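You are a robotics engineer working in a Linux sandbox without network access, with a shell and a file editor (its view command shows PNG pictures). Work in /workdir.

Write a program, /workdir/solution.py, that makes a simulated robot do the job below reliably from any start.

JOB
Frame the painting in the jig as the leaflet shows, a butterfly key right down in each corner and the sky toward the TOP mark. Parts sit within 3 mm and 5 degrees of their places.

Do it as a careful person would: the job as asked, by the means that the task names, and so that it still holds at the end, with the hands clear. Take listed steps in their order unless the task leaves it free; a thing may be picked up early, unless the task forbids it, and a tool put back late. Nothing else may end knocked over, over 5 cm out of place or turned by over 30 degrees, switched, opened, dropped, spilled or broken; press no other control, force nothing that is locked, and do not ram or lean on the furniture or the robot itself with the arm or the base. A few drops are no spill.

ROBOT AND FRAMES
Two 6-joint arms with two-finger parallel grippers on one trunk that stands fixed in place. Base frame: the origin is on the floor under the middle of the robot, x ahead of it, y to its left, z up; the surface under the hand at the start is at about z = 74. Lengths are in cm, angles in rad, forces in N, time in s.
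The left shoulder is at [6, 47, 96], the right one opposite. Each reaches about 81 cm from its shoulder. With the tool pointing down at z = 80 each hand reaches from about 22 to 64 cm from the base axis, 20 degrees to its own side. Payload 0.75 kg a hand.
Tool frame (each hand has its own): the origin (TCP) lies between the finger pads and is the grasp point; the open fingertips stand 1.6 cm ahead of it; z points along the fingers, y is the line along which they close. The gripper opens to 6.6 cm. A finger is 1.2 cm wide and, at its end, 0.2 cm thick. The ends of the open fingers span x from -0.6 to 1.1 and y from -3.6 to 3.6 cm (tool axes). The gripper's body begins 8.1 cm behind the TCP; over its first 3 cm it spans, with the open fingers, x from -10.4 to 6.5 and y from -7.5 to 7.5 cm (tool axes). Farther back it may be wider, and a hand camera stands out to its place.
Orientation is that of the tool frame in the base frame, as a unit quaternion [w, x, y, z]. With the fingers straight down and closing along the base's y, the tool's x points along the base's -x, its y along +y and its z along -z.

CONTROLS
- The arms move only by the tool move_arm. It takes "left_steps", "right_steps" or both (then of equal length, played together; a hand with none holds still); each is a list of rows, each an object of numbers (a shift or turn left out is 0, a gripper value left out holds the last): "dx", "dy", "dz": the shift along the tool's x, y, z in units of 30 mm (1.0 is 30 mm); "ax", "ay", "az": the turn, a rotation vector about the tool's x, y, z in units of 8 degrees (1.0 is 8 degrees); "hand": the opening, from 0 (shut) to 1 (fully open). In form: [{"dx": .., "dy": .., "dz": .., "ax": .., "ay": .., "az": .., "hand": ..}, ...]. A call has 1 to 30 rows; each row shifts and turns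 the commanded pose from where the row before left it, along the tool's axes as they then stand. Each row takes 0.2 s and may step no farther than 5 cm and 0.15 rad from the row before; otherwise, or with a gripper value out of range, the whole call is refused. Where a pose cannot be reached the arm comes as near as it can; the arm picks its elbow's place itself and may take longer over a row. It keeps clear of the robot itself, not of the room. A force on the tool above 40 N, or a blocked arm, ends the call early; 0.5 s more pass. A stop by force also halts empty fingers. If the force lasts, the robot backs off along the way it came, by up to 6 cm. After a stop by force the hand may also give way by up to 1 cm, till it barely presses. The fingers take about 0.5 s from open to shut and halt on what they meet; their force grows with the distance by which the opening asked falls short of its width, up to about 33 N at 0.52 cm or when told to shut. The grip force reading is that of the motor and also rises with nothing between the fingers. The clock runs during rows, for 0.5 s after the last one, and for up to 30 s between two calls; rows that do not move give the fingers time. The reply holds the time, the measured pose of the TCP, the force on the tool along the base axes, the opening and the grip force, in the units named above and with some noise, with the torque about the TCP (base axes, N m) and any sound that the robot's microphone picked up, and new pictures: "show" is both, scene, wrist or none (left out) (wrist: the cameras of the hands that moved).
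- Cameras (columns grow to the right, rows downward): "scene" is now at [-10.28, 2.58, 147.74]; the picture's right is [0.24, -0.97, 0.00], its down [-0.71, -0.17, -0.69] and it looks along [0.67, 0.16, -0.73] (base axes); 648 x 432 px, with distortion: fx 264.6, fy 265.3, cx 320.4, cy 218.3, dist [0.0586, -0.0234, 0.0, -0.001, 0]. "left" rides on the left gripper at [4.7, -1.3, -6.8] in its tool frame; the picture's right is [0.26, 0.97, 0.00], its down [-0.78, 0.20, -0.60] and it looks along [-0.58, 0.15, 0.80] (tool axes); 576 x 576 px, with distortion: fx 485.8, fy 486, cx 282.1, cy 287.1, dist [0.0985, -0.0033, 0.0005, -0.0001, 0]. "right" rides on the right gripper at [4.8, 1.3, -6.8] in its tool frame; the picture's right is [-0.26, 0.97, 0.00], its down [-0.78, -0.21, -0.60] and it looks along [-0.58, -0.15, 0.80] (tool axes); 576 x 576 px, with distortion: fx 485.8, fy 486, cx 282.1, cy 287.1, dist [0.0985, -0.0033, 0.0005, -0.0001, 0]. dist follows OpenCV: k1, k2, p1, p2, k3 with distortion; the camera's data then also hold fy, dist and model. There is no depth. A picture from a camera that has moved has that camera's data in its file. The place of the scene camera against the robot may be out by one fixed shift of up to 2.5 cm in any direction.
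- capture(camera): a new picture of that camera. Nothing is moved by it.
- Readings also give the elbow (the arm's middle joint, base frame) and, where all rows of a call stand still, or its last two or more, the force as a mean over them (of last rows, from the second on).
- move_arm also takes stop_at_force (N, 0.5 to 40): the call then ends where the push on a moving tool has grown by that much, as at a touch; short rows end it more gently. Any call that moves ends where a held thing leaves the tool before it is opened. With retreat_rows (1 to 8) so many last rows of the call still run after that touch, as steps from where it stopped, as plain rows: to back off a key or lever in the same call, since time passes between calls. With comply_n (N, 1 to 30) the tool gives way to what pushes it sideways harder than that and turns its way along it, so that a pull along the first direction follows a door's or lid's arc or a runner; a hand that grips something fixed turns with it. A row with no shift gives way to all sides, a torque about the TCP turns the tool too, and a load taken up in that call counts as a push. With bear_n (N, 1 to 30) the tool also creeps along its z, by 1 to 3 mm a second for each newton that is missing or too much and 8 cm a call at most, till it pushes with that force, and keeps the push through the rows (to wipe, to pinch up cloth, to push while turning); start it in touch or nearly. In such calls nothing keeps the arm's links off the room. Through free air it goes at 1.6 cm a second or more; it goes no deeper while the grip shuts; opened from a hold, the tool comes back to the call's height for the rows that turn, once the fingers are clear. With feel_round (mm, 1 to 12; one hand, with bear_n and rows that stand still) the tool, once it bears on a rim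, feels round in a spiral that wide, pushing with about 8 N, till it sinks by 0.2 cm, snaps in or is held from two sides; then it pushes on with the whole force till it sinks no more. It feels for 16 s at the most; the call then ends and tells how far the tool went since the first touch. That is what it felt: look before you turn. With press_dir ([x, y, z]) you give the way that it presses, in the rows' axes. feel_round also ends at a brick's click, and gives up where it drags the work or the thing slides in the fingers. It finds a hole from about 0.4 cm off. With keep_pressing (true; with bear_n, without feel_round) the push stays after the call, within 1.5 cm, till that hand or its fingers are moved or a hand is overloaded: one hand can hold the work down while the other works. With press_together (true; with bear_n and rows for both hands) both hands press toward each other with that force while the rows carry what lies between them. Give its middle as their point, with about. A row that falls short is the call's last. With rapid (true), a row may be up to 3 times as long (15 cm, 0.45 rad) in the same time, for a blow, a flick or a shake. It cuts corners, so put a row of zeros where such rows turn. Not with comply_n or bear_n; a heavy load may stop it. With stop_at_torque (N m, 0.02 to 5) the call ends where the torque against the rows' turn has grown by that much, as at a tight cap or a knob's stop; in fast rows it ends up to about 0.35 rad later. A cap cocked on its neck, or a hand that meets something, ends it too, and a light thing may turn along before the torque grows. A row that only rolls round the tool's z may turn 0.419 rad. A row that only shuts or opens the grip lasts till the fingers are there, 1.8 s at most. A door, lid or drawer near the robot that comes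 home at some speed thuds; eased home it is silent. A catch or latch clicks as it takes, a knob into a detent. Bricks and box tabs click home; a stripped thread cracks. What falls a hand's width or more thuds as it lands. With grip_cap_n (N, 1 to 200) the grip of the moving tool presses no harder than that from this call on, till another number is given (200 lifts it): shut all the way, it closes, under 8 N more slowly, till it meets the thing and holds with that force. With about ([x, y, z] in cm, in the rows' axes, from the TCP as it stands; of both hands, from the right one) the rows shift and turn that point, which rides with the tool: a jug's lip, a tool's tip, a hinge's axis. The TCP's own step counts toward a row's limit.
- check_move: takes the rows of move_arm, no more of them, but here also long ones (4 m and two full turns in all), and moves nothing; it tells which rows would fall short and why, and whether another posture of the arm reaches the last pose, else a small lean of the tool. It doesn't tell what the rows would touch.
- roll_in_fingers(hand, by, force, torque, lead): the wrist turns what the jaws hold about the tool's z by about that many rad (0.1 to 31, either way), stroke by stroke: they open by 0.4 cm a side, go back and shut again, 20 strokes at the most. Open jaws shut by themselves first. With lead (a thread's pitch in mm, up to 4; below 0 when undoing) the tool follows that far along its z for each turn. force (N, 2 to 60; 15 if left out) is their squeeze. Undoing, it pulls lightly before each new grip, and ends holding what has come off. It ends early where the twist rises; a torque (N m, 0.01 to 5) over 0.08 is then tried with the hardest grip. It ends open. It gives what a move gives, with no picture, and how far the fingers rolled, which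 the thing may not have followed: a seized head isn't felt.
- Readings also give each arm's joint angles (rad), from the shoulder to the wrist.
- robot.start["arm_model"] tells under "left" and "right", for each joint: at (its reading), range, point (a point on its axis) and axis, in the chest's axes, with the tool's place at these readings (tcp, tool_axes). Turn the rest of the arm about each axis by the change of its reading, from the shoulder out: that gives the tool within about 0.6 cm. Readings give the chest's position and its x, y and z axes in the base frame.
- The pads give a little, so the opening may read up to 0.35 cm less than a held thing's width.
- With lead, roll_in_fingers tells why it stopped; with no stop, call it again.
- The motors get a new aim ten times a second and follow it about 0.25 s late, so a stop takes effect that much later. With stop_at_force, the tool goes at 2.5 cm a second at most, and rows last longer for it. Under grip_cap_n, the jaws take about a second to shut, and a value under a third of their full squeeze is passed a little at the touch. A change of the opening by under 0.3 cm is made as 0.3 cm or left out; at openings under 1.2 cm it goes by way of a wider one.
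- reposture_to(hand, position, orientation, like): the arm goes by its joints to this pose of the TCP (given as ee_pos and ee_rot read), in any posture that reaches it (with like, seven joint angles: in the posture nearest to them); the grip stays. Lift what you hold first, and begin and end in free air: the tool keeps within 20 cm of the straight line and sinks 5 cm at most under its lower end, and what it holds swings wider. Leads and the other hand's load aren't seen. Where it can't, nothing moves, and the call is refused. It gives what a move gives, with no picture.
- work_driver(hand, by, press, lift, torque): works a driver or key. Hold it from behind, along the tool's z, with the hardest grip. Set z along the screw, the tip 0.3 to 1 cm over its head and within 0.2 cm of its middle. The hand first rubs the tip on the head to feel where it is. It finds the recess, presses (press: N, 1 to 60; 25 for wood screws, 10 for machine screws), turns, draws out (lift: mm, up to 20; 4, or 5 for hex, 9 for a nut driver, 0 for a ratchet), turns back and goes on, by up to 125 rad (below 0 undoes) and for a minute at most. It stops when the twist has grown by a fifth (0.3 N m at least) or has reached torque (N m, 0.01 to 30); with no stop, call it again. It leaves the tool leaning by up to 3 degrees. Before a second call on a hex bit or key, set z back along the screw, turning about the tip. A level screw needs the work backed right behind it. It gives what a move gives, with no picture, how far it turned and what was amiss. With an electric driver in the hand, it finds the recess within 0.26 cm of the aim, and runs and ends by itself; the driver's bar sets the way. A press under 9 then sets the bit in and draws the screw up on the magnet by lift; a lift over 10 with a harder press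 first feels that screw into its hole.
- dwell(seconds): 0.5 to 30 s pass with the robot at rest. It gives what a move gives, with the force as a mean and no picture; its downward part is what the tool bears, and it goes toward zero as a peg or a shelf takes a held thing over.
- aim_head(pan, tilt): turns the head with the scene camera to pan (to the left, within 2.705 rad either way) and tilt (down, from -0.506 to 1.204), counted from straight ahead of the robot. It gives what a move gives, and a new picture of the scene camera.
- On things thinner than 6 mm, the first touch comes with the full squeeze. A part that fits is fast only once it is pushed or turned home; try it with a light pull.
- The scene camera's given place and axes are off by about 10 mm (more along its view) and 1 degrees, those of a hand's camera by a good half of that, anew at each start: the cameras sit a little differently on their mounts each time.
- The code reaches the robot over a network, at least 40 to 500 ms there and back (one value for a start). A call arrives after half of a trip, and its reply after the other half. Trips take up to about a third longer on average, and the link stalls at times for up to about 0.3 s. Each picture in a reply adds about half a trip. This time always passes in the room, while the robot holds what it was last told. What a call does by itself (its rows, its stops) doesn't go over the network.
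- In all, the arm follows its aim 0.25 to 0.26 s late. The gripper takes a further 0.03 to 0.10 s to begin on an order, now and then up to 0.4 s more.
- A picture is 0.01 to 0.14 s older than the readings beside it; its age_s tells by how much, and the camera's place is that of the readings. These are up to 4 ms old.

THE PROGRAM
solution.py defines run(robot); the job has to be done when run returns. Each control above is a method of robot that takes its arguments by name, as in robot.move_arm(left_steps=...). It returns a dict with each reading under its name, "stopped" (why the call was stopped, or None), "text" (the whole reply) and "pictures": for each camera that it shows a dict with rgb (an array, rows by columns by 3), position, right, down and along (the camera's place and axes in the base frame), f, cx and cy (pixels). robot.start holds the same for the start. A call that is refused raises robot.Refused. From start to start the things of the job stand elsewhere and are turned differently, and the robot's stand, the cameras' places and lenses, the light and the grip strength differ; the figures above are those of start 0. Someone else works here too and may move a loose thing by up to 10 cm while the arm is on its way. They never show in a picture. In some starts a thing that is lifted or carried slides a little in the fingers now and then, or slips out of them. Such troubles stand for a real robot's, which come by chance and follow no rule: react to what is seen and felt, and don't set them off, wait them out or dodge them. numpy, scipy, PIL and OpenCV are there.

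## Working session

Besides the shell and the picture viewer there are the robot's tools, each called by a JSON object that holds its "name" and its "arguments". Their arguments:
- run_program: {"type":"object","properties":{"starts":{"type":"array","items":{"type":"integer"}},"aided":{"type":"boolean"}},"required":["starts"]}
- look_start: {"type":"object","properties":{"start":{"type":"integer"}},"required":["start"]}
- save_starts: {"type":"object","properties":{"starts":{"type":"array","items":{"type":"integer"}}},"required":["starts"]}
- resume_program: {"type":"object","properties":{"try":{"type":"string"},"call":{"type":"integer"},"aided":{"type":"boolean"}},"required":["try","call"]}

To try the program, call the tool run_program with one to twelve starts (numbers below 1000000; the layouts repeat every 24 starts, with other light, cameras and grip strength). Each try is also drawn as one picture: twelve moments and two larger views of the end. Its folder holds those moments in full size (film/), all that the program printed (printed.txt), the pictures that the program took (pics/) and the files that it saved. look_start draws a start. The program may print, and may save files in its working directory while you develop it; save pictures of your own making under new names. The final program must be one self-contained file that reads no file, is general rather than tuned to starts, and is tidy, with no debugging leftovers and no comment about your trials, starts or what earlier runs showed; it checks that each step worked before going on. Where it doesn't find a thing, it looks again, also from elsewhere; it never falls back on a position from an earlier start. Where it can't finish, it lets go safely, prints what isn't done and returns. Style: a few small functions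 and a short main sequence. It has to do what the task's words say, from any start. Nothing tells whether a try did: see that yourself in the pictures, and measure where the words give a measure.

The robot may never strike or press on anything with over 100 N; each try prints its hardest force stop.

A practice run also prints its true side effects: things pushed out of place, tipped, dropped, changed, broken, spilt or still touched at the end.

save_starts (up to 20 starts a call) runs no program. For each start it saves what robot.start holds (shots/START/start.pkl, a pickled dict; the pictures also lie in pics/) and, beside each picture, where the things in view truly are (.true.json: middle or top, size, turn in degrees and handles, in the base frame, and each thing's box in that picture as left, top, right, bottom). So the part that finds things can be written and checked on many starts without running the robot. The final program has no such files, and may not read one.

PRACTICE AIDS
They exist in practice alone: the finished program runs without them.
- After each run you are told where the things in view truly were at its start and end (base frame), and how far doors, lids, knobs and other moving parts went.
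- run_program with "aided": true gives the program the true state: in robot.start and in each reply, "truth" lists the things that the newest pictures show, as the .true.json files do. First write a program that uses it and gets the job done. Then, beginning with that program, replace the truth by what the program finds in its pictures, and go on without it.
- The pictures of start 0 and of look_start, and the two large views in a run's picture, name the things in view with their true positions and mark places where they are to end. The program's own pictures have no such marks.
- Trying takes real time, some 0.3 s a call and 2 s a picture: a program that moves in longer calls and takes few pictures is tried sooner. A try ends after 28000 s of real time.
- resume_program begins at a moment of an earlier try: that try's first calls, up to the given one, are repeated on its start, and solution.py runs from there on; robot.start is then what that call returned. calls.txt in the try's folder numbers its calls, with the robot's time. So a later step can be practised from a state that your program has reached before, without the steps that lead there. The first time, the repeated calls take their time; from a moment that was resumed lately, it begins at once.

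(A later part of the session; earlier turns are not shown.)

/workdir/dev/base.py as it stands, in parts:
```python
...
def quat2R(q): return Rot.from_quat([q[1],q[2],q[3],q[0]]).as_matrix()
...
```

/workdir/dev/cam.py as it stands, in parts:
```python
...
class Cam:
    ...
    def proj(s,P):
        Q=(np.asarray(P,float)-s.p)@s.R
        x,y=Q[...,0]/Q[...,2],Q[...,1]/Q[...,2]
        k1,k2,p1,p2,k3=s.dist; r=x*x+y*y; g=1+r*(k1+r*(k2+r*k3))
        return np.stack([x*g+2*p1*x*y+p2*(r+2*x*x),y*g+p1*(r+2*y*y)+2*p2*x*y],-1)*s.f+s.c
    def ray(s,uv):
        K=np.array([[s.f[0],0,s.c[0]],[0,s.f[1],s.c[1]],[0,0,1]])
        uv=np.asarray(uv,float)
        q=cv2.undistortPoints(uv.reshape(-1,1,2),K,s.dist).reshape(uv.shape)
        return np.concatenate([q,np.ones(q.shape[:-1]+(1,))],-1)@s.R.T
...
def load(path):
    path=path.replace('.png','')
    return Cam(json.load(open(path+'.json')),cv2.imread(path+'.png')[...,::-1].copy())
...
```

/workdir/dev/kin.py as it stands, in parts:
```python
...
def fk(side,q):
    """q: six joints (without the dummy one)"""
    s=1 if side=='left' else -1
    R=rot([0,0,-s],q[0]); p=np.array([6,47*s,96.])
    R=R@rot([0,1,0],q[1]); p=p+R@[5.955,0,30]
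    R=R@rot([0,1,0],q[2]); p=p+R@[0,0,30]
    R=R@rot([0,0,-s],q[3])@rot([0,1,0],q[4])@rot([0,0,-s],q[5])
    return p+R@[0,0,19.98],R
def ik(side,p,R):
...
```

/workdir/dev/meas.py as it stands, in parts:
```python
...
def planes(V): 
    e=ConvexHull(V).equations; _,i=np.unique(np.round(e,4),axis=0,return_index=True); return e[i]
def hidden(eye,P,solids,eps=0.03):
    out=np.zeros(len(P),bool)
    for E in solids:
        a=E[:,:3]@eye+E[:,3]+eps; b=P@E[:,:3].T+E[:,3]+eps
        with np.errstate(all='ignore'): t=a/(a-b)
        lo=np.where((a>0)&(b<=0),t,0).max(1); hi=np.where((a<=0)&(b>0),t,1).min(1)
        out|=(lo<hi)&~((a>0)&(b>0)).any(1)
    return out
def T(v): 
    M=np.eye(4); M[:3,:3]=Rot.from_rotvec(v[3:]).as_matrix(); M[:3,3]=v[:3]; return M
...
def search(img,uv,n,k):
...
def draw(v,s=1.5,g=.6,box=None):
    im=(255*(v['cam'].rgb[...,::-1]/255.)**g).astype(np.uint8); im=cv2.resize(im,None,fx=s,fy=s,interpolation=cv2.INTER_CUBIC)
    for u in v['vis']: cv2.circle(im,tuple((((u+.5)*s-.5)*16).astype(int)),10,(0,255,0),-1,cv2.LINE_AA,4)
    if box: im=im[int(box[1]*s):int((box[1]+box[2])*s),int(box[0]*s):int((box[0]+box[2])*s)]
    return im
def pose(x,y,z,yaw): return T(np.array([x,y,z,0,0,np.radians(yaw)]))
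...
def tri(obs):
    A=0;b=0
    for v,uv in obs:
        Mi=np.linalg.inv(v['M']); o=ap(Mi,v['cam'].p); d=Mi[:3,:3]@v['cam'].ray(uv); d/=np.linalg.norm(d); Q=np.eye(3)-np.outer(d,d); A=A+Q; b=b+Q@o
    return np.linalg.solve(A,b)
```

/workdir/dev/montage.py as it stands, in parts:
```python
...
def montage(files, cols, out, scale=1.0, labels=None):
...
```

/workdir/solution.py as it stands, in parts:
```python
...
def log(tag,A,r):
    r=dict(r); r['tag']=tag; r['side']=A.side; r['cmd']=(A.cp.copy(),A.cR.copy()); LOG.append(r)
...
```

View /workdir/dev/m.png

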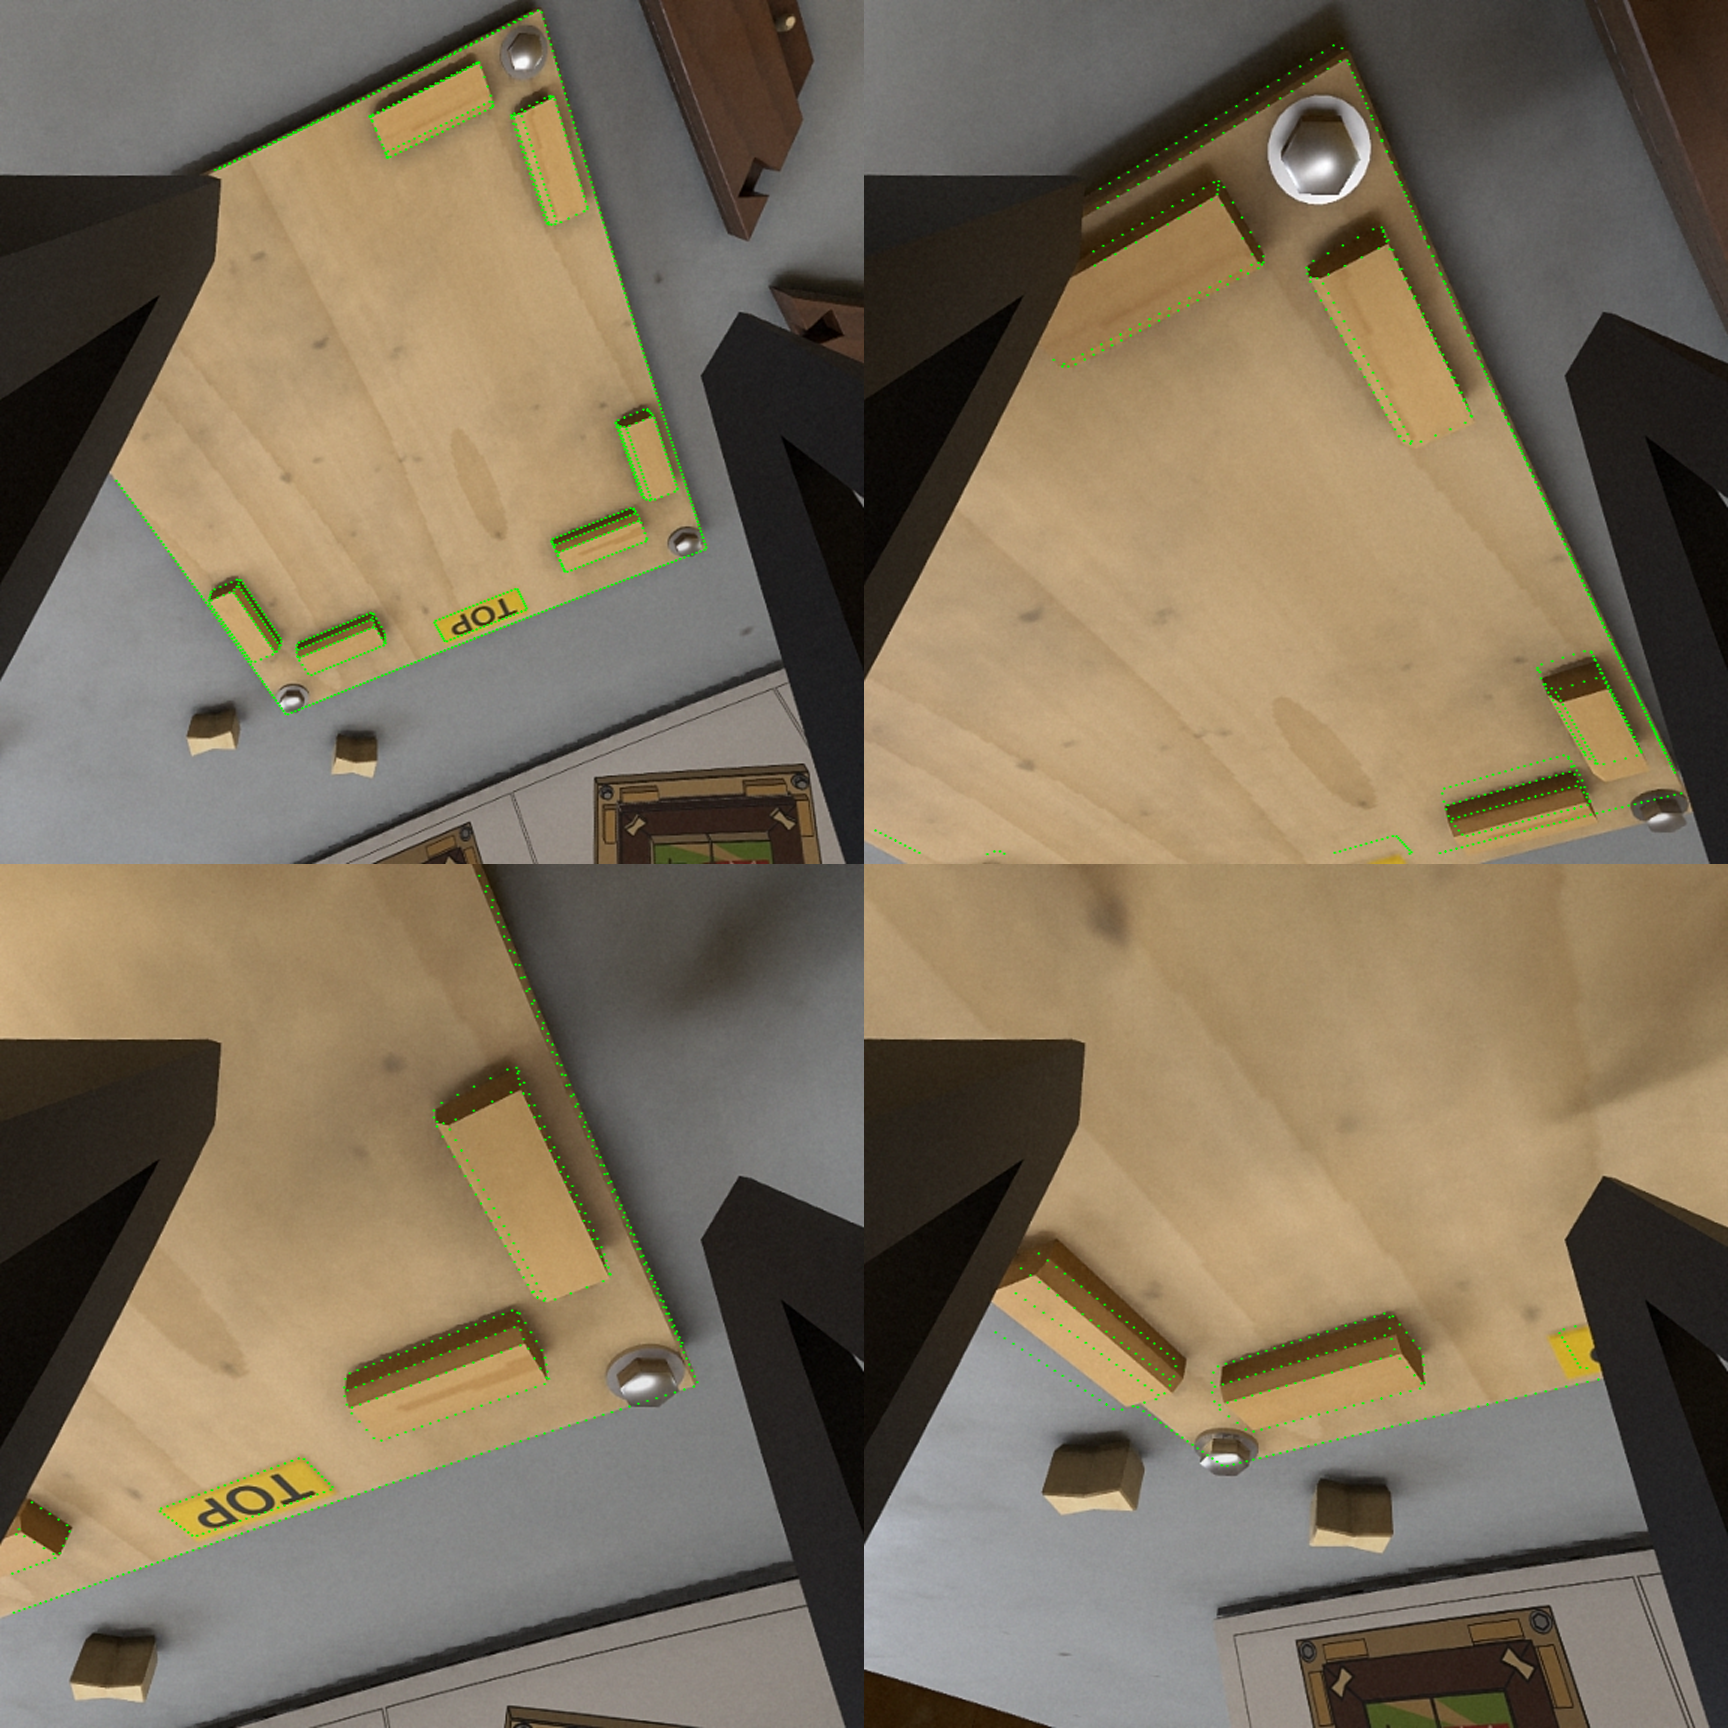

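```bash
cd /workdir/dev; python3 - <<'E'
import pickle; from montage import montage
L=pickle.load(open('../runs/006_start12/log.pkl','rb'))
g=lambda r:(255*(r['pictures'][r['side']]['rgb'][...,::-1]/255.)**.6).astype('uint8')
sel=[r for r in L if r['tag']=='grip']+[L[i] for i in (0,2,4,5,6,8,10,11)]
print(sel[0].keys(), sel[0]['text'])
montage([g(r) for r in sel],4,'m.png',.8,[r['side']+str(r.get(r['side']+'_finger_gap')) for r in sel])
print([ (r['left_finger_gap'],r['right_finger_gap'],r['left_finger_force'],r['right_finger_force']) for r in L[:12]])
E
```

```text
dict_keys(['stopped', 'text', 'taken', 'truth', 'pictures', 'tag', 'side', 'cmd']) taken
[(6.6, 6.6, 0.0, 0.2), (6.6, 4.99, 0.2, 0.1), (6.6, 3.31, 0.0, 0.2), (6.6, 1.61, 0.0, 0.1), (6.6, 0.6, 0.1, 0.0), (6.6, 0.0, 0.1, 21.0), (6.6, 0.0, 0.1, 20.4), (4.99, 0.0, 0.1, 20.2), (3.31, 0.0, 0.1, 20.2), (1.7, 0.0, 0.1, 20.9), (0.6, 0.0, 0.1, 20.8), (0.0, 0.0, 20.7, 20.3)]
```

View /workdir/dev/m.png

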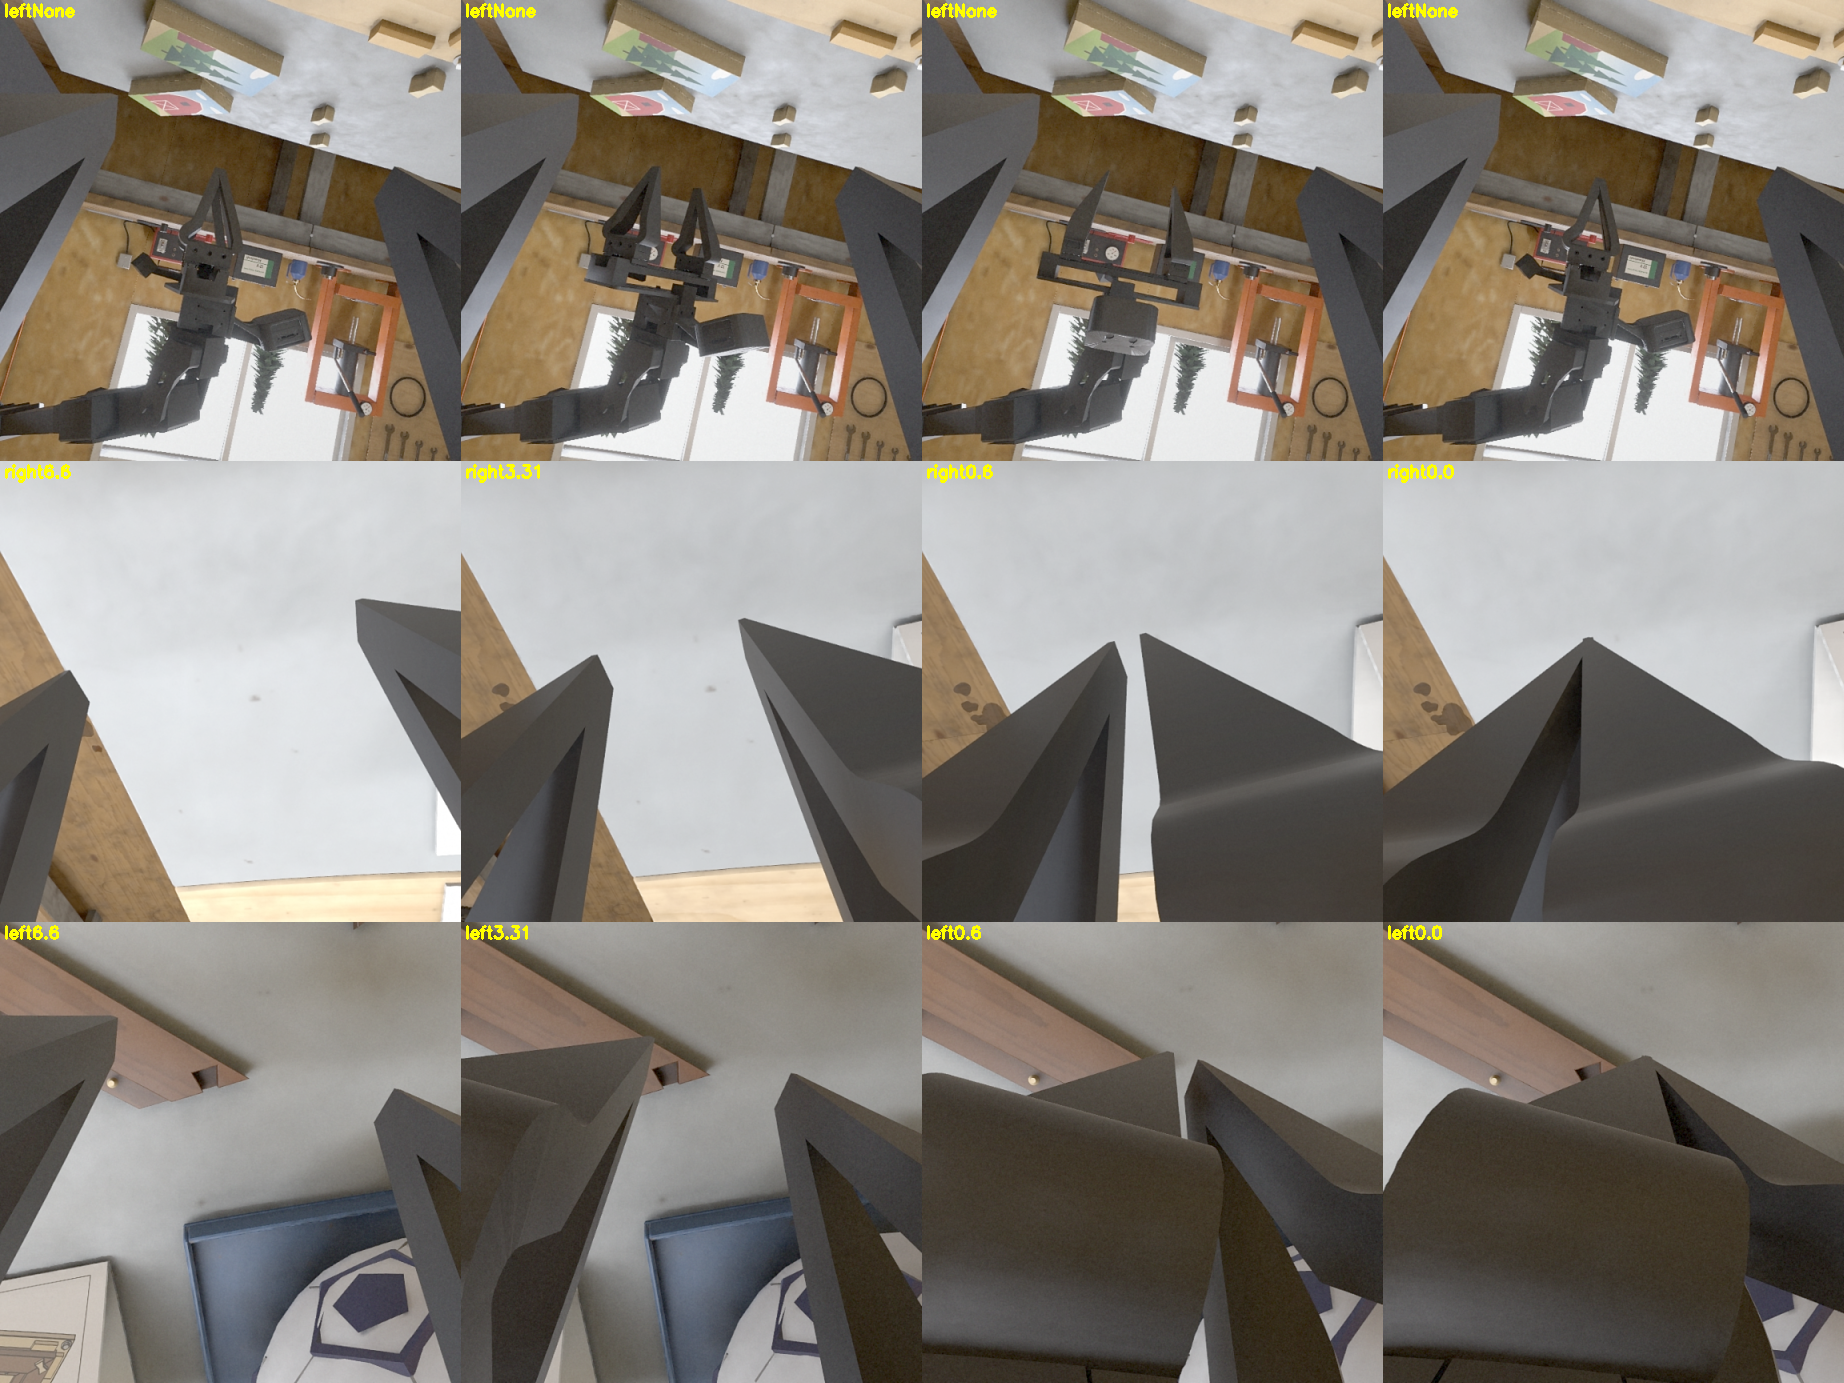

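```bash
cd /workdir/dev; cat >> kin.py <<'E'
def jac(side,q):
    p,R=fk(side,q); J=np.zeros((6,6))
    for i in range(6):
        d=np.zeros(6); d[i]=1e-5; p2,R2=fk(side,q+d); J[:3,i]=(p2-p)/1e-5; J[3:,i]=Rot.from_matrix(R2@R.T).as_rotvec()/1e-5
    return J
E
python3 - <<'E'
import pickle,numpy as np
from kin import *; from base import *
np.set_printoptions(precision=2,suppress=True,linewidth=190)
for run in ('006_start12','006_start36'):
    L=pickle.load(open(f'../runs/{run}/log.pkl','rb')); E=[];Tq=[]
    for r in L:
        if r['side']!='left' or r['tag'] not in('jig','step'): continue
        q=ik('left',*r['cmd']); m=np.delete(r['left_joint angles'],2)
        if q is None: print('none'); continue
        J=jac('left',m); J[:3]/=100; tau=J.T@np.r_[r['left_contact_force'],r['left_ft_torque']]
        if run[-2:]=='12': print(r['tag'],'cmd',np.round(q*1e3),'q',np.round(m*1e3),'err',np.round((m-q)*1e3),'tau',tau,'short' if 'short' in r['text'] else '')
        if 'short' in r['text']: break
        E.append(m-q);Tq.append(tau)
    E=np.array(E);Tq=np.array(Tq)
    for j in range(6): 
        c=np.polyfit(E[:,j],Tq[:,j],1); print(j,'kp',c,'res',np.std(np.polyval(c,E[:,j])-Tq[:,j]).round(2))
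E
```

```text
jig cmd [ 891.  697.  898.   38. 1894.  111.] q [ 883.  703.  899.   35. 1895.  105.] err [-8.  6.  1. -3.  1. -6.] tau [ 0.16  0.58  1.4   0.06  0.96 -0.06] 
jig cmd [ 804.  441. 1412. -122. 1416. -740.] q [ 810.  473. 1391. -127. 1433. -728.] err [  6.  32. -21.  -5.  17.  12.] tau [ 0.15 -0.05 -1.38  0.06 -1.01  0.07] 
jig cmd [ 944.  614. 1120.  141. 1512.  928.] q [ 939.  620. 1122.  129. 1518.  920.] err [ -5.   6.   2. -12.   6.  -8.] tau [ 0.01  0.74  1.78 -0.16  1.16 -0.05] 
jig cmd [ 934.  178. 2084.  -66.  622.  197.] q [ 939.  197. 2070.  -82.  637.  216.] err [  5.  19. -14. -16.  15.  19.] tau [-0.16  0.28 -0.97  0.01 -0.64  0.06] 
jig cmd [  873.   570.  1250.  -355.  1367. -1403.] q [  873.   574.  1250.  -361.  1377. -1395.] err [ 0.  4.  0. -6. 10.  8.] tau [-0.38  0.14  1.2   0.11  0.91  0.06] 
jig cmd [ 796.  783.  868.  350. 1492. 1553.] q [ 852. 1117.  243. -108. 2133. -298.] err [   56.   334.  -625.  -458.   641. -1851.] tau [ 0.01 -0.49  0.08 -0.03  0.61  0.01] short
0 kp [-9.95 -0.05] res 0.2
1 kp [-18.37   0.59] res 0.21
2 kp [139.51   1.31] res 0.21
3 kp [11.64  0.11] res 0.08
4 kp [-138.15    1.66] res 0.44
5 kp [ 5.21 -0.01] res 0.02
0 kp [28.23  0.16] res 0.18
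1 kp [-26.4    0.55] res 0.18
2 kp [124.5    0.91] res 0.32
3 kp [35.94  0.41] res 0.06
4 kp [-93.76   1.04] res 0.48
5 kp [ 5.9  -0.01] res 0.02
```

```bash
cd /workdir/dev; cat > fing.py <<'E'
from meas import *; from montage import montage; import pickle
from base import quat2R
np.set_printoptions(precision=3,suppress=True,linewidth=170)
def toolcam(r,side):
    c=Cam(r['pictures'][side]); R=quat2R(r[side+'_ee_rot']); c.p=R.T@(c.p-r[side+'_ee_pos']); c.R=R.T@c.R; return c
if __name__=='__main__':
    for side in ('left','right'):
        cs=[toolcam(pickle.load(open(f'../shots/{s}/start.pkl','rb')),side) for s in range(24)]
        print(side,np.mean([c.p for c in cs],0),np.std([c.p for c in cs],0)); R=Rot.from_matrix([c.R for c in cs]); print(R.mean().as_matrix().T, np.degrees((R.mean().inv()*R).as_rotvec()).std(0))
        print([ (c.f[0],*c.c,c.dist[0]) for c in cs[:4]])
    L=pickle.load(open('../runs/006_start12/log.pkl','rb'))
    c=toolcam(L[0],'right')
    def t2(a,b):
        M1=pose(0,-3.3,0,0);M2=pose(0,3.3,0,0); return tri([(dict(M=M1,cam=c),a),(dict(M=M2,cam=c),b)])
    A=t2((88,261),(445,174));B=t2((112,301),(447,226));C=t2((62,352),(493,261));print(A,B,C)
    for uv,y in [((55,576),-3.3),((576,465),3.3),((0,372),-3.3),((576,245),3.3),((0,545),-3.3),((576,395),3.3),((576,305),3.3),((0,420),-3.3)]:
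        d=c.ray(uv); y=y+A[1]; print(uv,c.p+d*(y-c.p[1])/d[1])
    L2=pickle.load(open('../runs/006_start36/log.pkl','rb'))
    g=lambda r:(255*(r['pictures'][r['side']]['rgb'][...,::-1]/255.)**.45).astype('uint8')
    montage([g(r) for r in (L[0],L[1],L[3],L2[0],L2[3],L2[9])],3,'m.png')
E
python3 fing.py
```

```text
left [ 4.743 -1.255 -6.856] [0.064 0.047 0.06 ]
[[ 0.256  0.967 -0.   ]
 [-0.776  0.205 -0.597]
 [-0.577  0.153  0.802]] [0.061 0.052 0.051]
[(np.float64(485.8), np.float64(282.1), np.float64(287.1), np.float64(0.0985)), (np.float64(485.8), np.float64(282.1), np.float64(287.1), np.float64(0.0985)), (np.float64(485.8), np.float64(282.1), np.float64(287.1), np.float64(0.0985)), (np.float64(485.8), np.float64(282.1), np.float64(287.1), np.float64(0.0985))]
right [ 4.75   1.253 -6.817] [0.036 0.029 0.019]
[[-0.257  0.966 -0.   ]
 [-0.776 -0.206 -0.597]
 [-0.577 -0.153  0.803]] [0.065 0.05  0.072]
[(np.float64(485.8), np.float64(282.1), np.float64(287.1), np.float64(0.0985)), (np.float64(485.8), np.float64(282.1), np.float64(287.1), np.float64(0.0985)), (np.float64(485.8), np.float64(282.1), np.float64(287.1), np.float64(0.0985)), (np.float64(485.8), np.float64(282.1), np.float64(287.1), np.float64(0.0985))]
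[ 0.741 -0.288  0.94 ] [-0.267 -0.308  0.947] [ 0.351 -0.206 -1.126]
(55, 576) [-1.485 -3.588 -3.583]
(576, 465) [-0.47   3.012 -3.684]
(0, 372) [ 1.02  -3.588 -2.148]
(576, 245) [ 2.055  3.012 -3.308]
(0, 545) [-0.312 -3.588 -3.717]
(576, 395) [ 0.486  3.012 -3.562]
(576, 305) [ 1.492  3.012 -3.409]
(0, 420) [ 0.629 -3.588 -2.622]
```

View /workdir/dev/m.png

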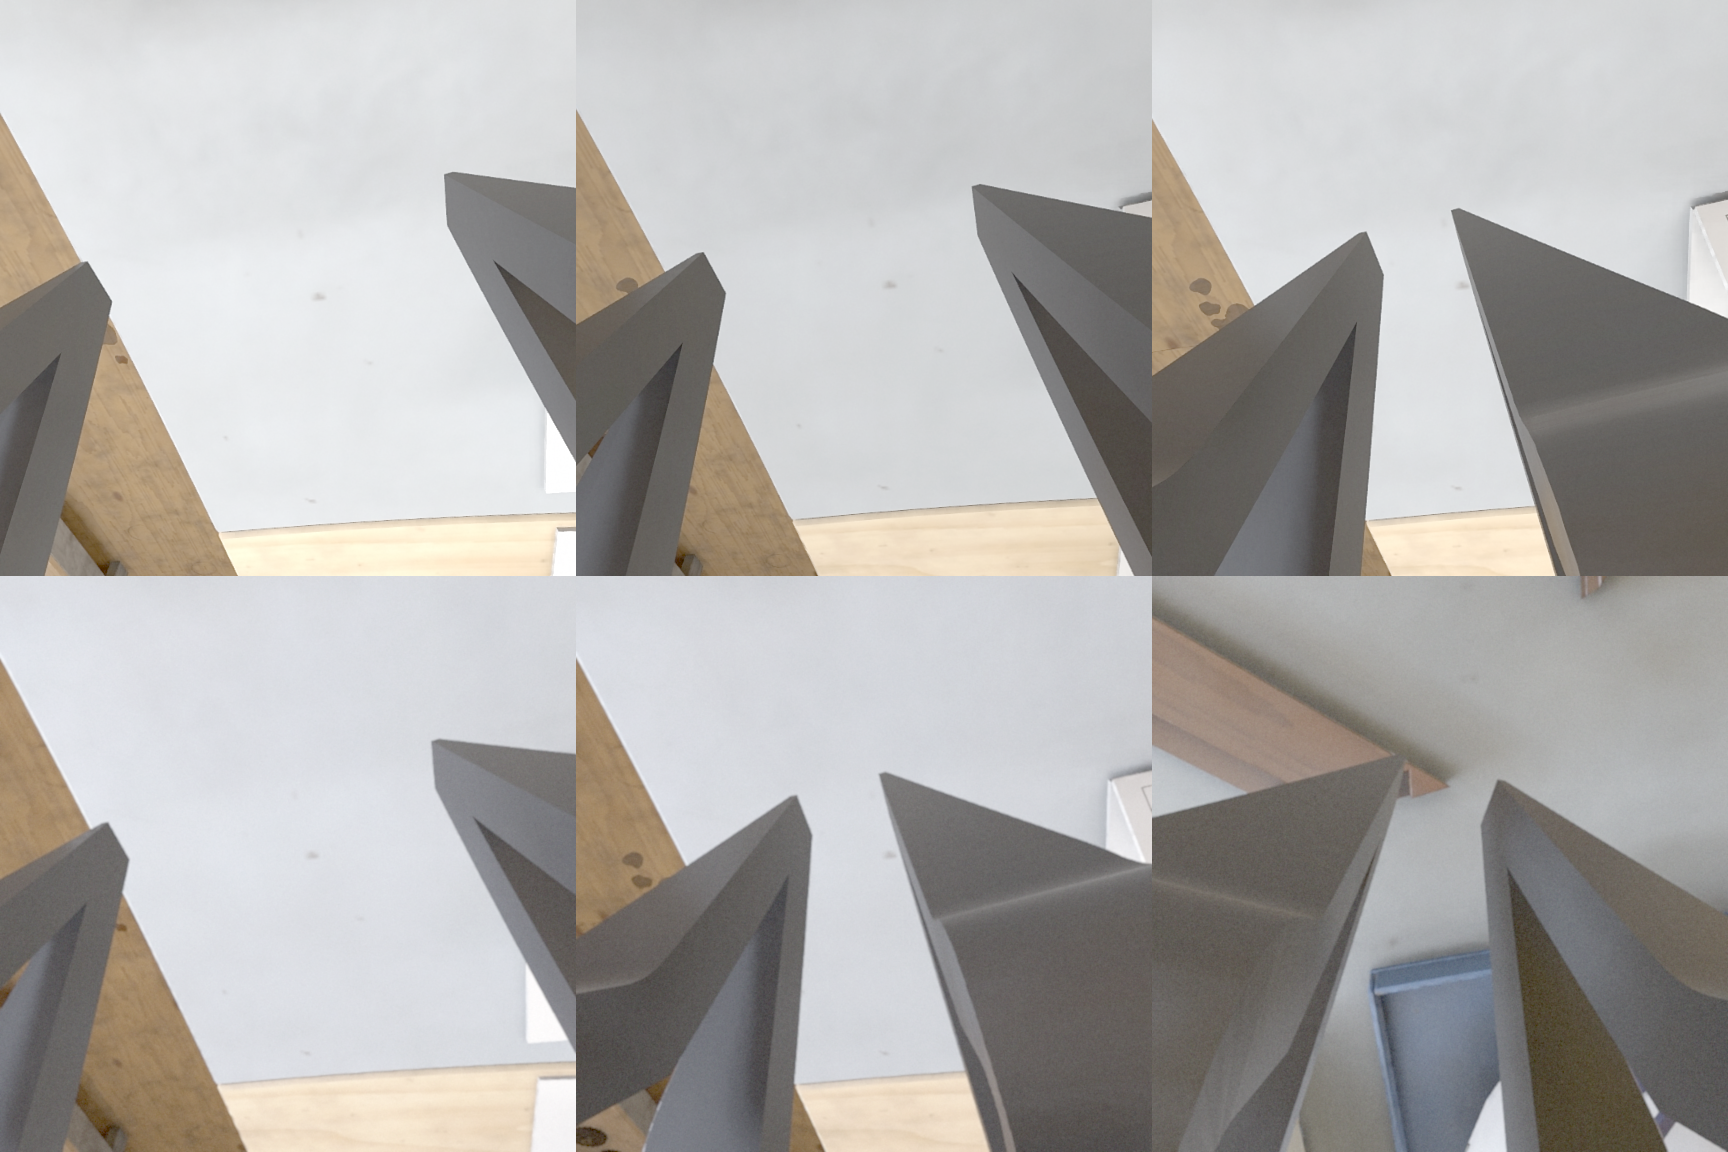

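```bash
cd /workdir/dev; cat > fing2.py <<'E'
from fing import *
def fingers(p,gap):
    E=[];S=[]
    for s in (1,-1):
        y=lambda t:s*(gap/2+t)
        zb=-3.5; zc=p['zc']
        A=(p['xa'],y(p['y0']),1.6);B=(p['xb'],y(p['y0']),1.6);A1=(p['xa'],y(p['ta']),1.6);B1=(p['xb'],y(p['ta']),1.6)
        A2=(p['xa2'],y(p['yi']),zb);B2=(p['xb2'],y(p['yi']),zb);A3=(p['xa2'],y(p['tb']),zb);B3=(p['xb2'],y(p['tb']),zb)
        C=(p['xc'],y(p['y0']+(p['yi']-p['y0'])*(1.6-zc)/5.1),zc)
        E+=[(A,B),(A,A1),(A,A2),(B,B2),(A1,A3),(C,(p['h1'],y(p['yi']),zb)),(C,(p['h2'],y(p['yi']),zb))]
        S.append(np.array([A,B,A1,B1,A2,B2,A3,B3]))
    return np.array(E,float),S
par=dict(xa=.75,xb=-.25,y0=0,ta=.15,xa2=1.8,xb2=-1.,yi=.2,tb=1.7,xc=.3,zc=-.4,h1=1.1,h2=-.4)
groups=[]
tips={('12','right'):[(88,261),(112,301),(445,174),(447,226)],('12','left'):[(492,208),(467,250),(148,122),(144,175)],('36','right'):[(108,247),(129,283),(432,165),(435,211)]}
for st in ('12','36'):
    L=pickle.load(open(f'../runs/006_start{st}/log.pkl','rb'))
    for side,ii in (('right',range(0,5)),('left',range(6,11))):
        if (st,side) not in tips: continue
        c=toolcam(L[ii[0]],side); s=1 if side=='right' else -1
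        M=pnp(c,[(.75,-3.3*s,1.6),(-.25,-3.3*s,1.6),(.75,3.3*s,1.6),(-.25,3.3*s,1.6)],tips[st,side],np.eye(4))
        uv=np.array(tips[st,side],float); P=np.array([(.75,-3.3*s,1.6),(-.25,-3.3*s,1.6),(.75,3.3*s,1.6),(-.25,3.3*s,1.6)])
        x=least_squares(lambda x:(c.proj(P+x)-uv).ravel(),np.zeros(3)).x
        groups.append(dict(x=np.r_[x,0,0,0],c=c,v=[(toolcam(L[i],side),L[i][side+'_finger_gap']) for i in ii if not(st=='12' and side=='left' and i>7)]))
free=[k for k in par if k not in('xa',)]
fr=((np.arange(30)+.5)/30)[None,:,None]
def pts(p,gap):
    E,S=fingers(p,gap); D=np.repeat(E[:,1]-E[:,0],30,0); return (E[:,:1]*(1-fr)+E[:,1:]*fr).reshape(-1,3),D/np.linalg.norm(D,axis=1)[:,None],S
for k in (30,20,14,10,6,4,3,2,2):
    obs=[];ims=[]
    for gi,g in enumerate(groups):
        M=T(g['x']); c0=g['c']
        for c,gap in g['v']:
            P,D,S=pts(par,gap); uv=c0.proj(ap(M,P)); t=c0.proj(ap(M,P+.01*D))-uv; t/=np.linalg.norm(t,axis=1)[:,None]; n=np.stack([t[:,1],-t[:,0]],1)
            ok=~hidden(ap(np.linalg.inv(M),c0.p),P,[planes(s) for s in S],.01)&(uv>4).all(1)&(uv<571).all(1)
            if k>10: ok&=~np.isin(np.arange(len(ok))//30%7,[2,5,6])
            img=cv2.GaussianBlur(16*np.sqrt(c.rgb.astype(np.float32)),(0,0),0.7)
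            d,s=search(img,uv[ok],n[ok],k); good=s>3; i=np.flatnonzero(ok)[good]
            obs.append((gi,gap,i,uv[i]+d[good,None]*n[i],n[i],np.minimum(1,s[good]/20))); ims.append(draw(dict(cam=c,vis=uv[ok]),1,.5))
    def res(x):
        p=dict(par); p.update(zip(free,x)); X=x[len(free):].reshape(-1,6)
        return np.concatenate([w*((groups[gi]['c'].proj(ap(T(X[gi]),pts(p,gap)[0][i]))-q)*n).sum(1) for gi,gap,i,q,n,w in obs]+[X[:,3:].ravel()*100,(x[:len(free)]-[par[f] for f in free])*2])
    o=least_squares(res,np.r_[[par[f] for f in free],np.concatenate([g['x'] for g in groups])],loss='cauchy',f_scale=k*.25,max_nfev=8); x=o.x
    par.update(zip(free,x))
    for g,X in zip(groups,x[len(free):].reshape(-1,6)): g['x']=X
print(np.median(np.abs(o.fun)),{k:round(float(v),3) for k,v in par.items()})
for g in groups: print(g['x'][:3],np.degrees(g['x'][3:]))
montage([ims[i] for i in (0,2,4,5,7,10)],3,'m.png')
E
python3 fing2.py
```

```text
0.21136595083914667 {'xa': 0.75, 'xb': -0.249, 'y0': -0.004, 'ta': 0.152, 'xa2': 1.743, 'xb2': -2.042, 'yi': 0.478, 'tb': 2.408, 'xc': 0.296, 'zc': -1.022, 'h1': 0.805, 'h2': -0.425}
[ 0.013 -0.29  -0.65 ] [ 0.509 -0.755 -0.224]
[0.728 0.444 0.084] [ 0.333 -0.172  0.199]
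[-0.239 -0.328  0.246] [ 0.251 -0.638 -0.416]
```

View /workdir/dev/m.png

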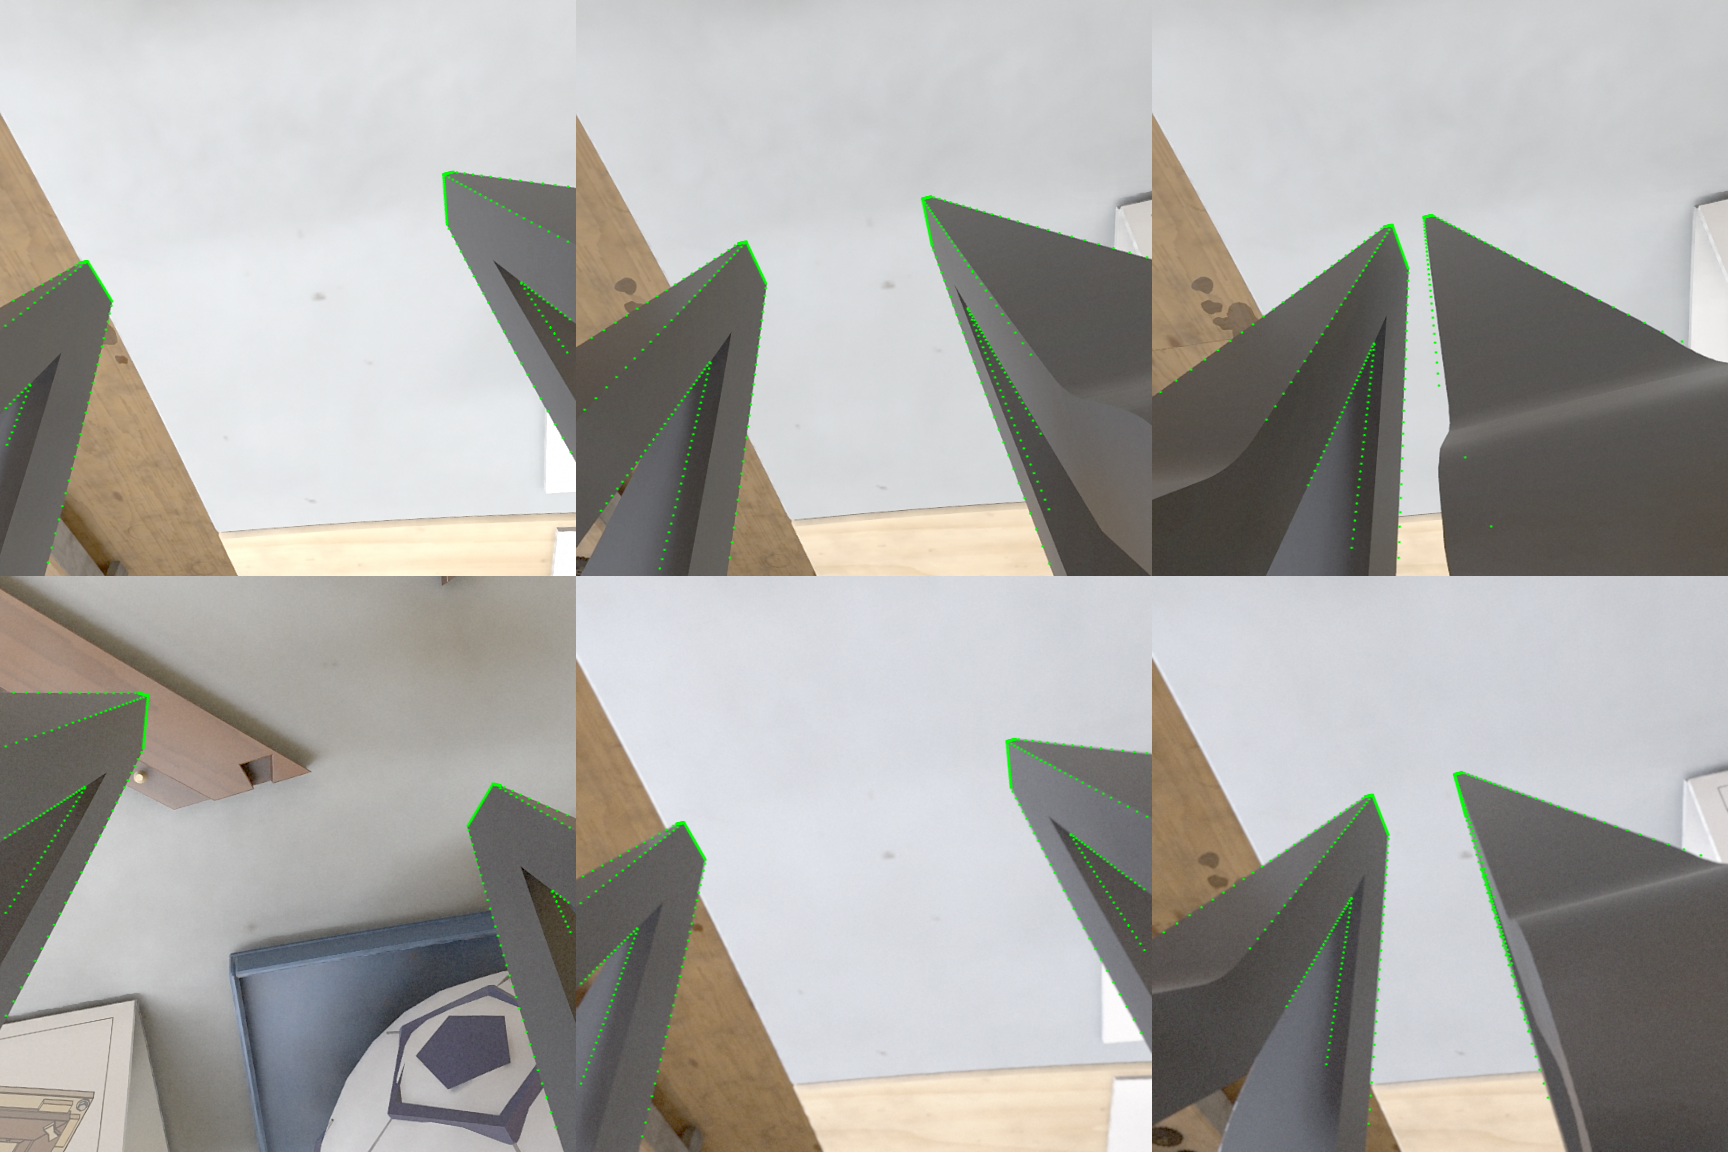

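```bash
cd /workdir/dev; python3 - <<'E'
s=open('fing2.py').read()
s=s.replace("B2=(p['xb2'],y(p['yi']),zb);A3=(p['xa2'],y(p['tb']),zb)","B2=(p['xb2'],y(p['yj']),zb);A3=(p['xa3'],y(p['tb']),zb)")
s=s.replace("par=dict(xa=.75,xb=-.25,y0=0,ta=.15,xa2=1.8,xb2=-1.,yi=.2,tb=1.7,xc=.3,zc=-.4,h1=1.1,h2=-.4)","par=dict(xa=.75,xb=-.25,y0=0,ta=.15,xa2=1.74,xa3=1.74,xb2=-1.6,yi=.3,yj=.35,tb=2.4,xc=.25,zc=-.5,h1=.85,h2=-.75)")
s=s.replace("if k>10: ok&=~np.isin(np.arange(len(ok))//30%7,[2,5,6])","if k>20: ok&=~np.isin(np.arange(len(ok))//30%7,[2,5,6])").replace("(30,20,14,10,6,4,3,2,2)","(30,20,20,14,14,10,10,6,6,4,4,3,2,2)").replace("k*.25","k*.15")
open('fing2.py','w').write(s)
E
python3 fing2.py
```

```text
0.19440696168341925 {'xa': 0.75, 'xb': -0.249, 'y0': -0.004, 'ta': 0.152, 'xa2': 1.646, 'xa3': 1.69, 'xb2': -2.134, 'yi': 0.527, 'yj': 0.492, 'tb': 2.404, 'xc': 0.093, 'zc': -0.15, 'h1': 0.689, 'h2': -1.101}
[ 0.029 -0.29  -0.655] [ 0.498 -1.342 -0.193]
[0.749 0.449 0.073] [ 0.499 -0.884  0.259]
[-0.224 -0.33   0.242] [ 0.191 -1.256 -0.419]
```

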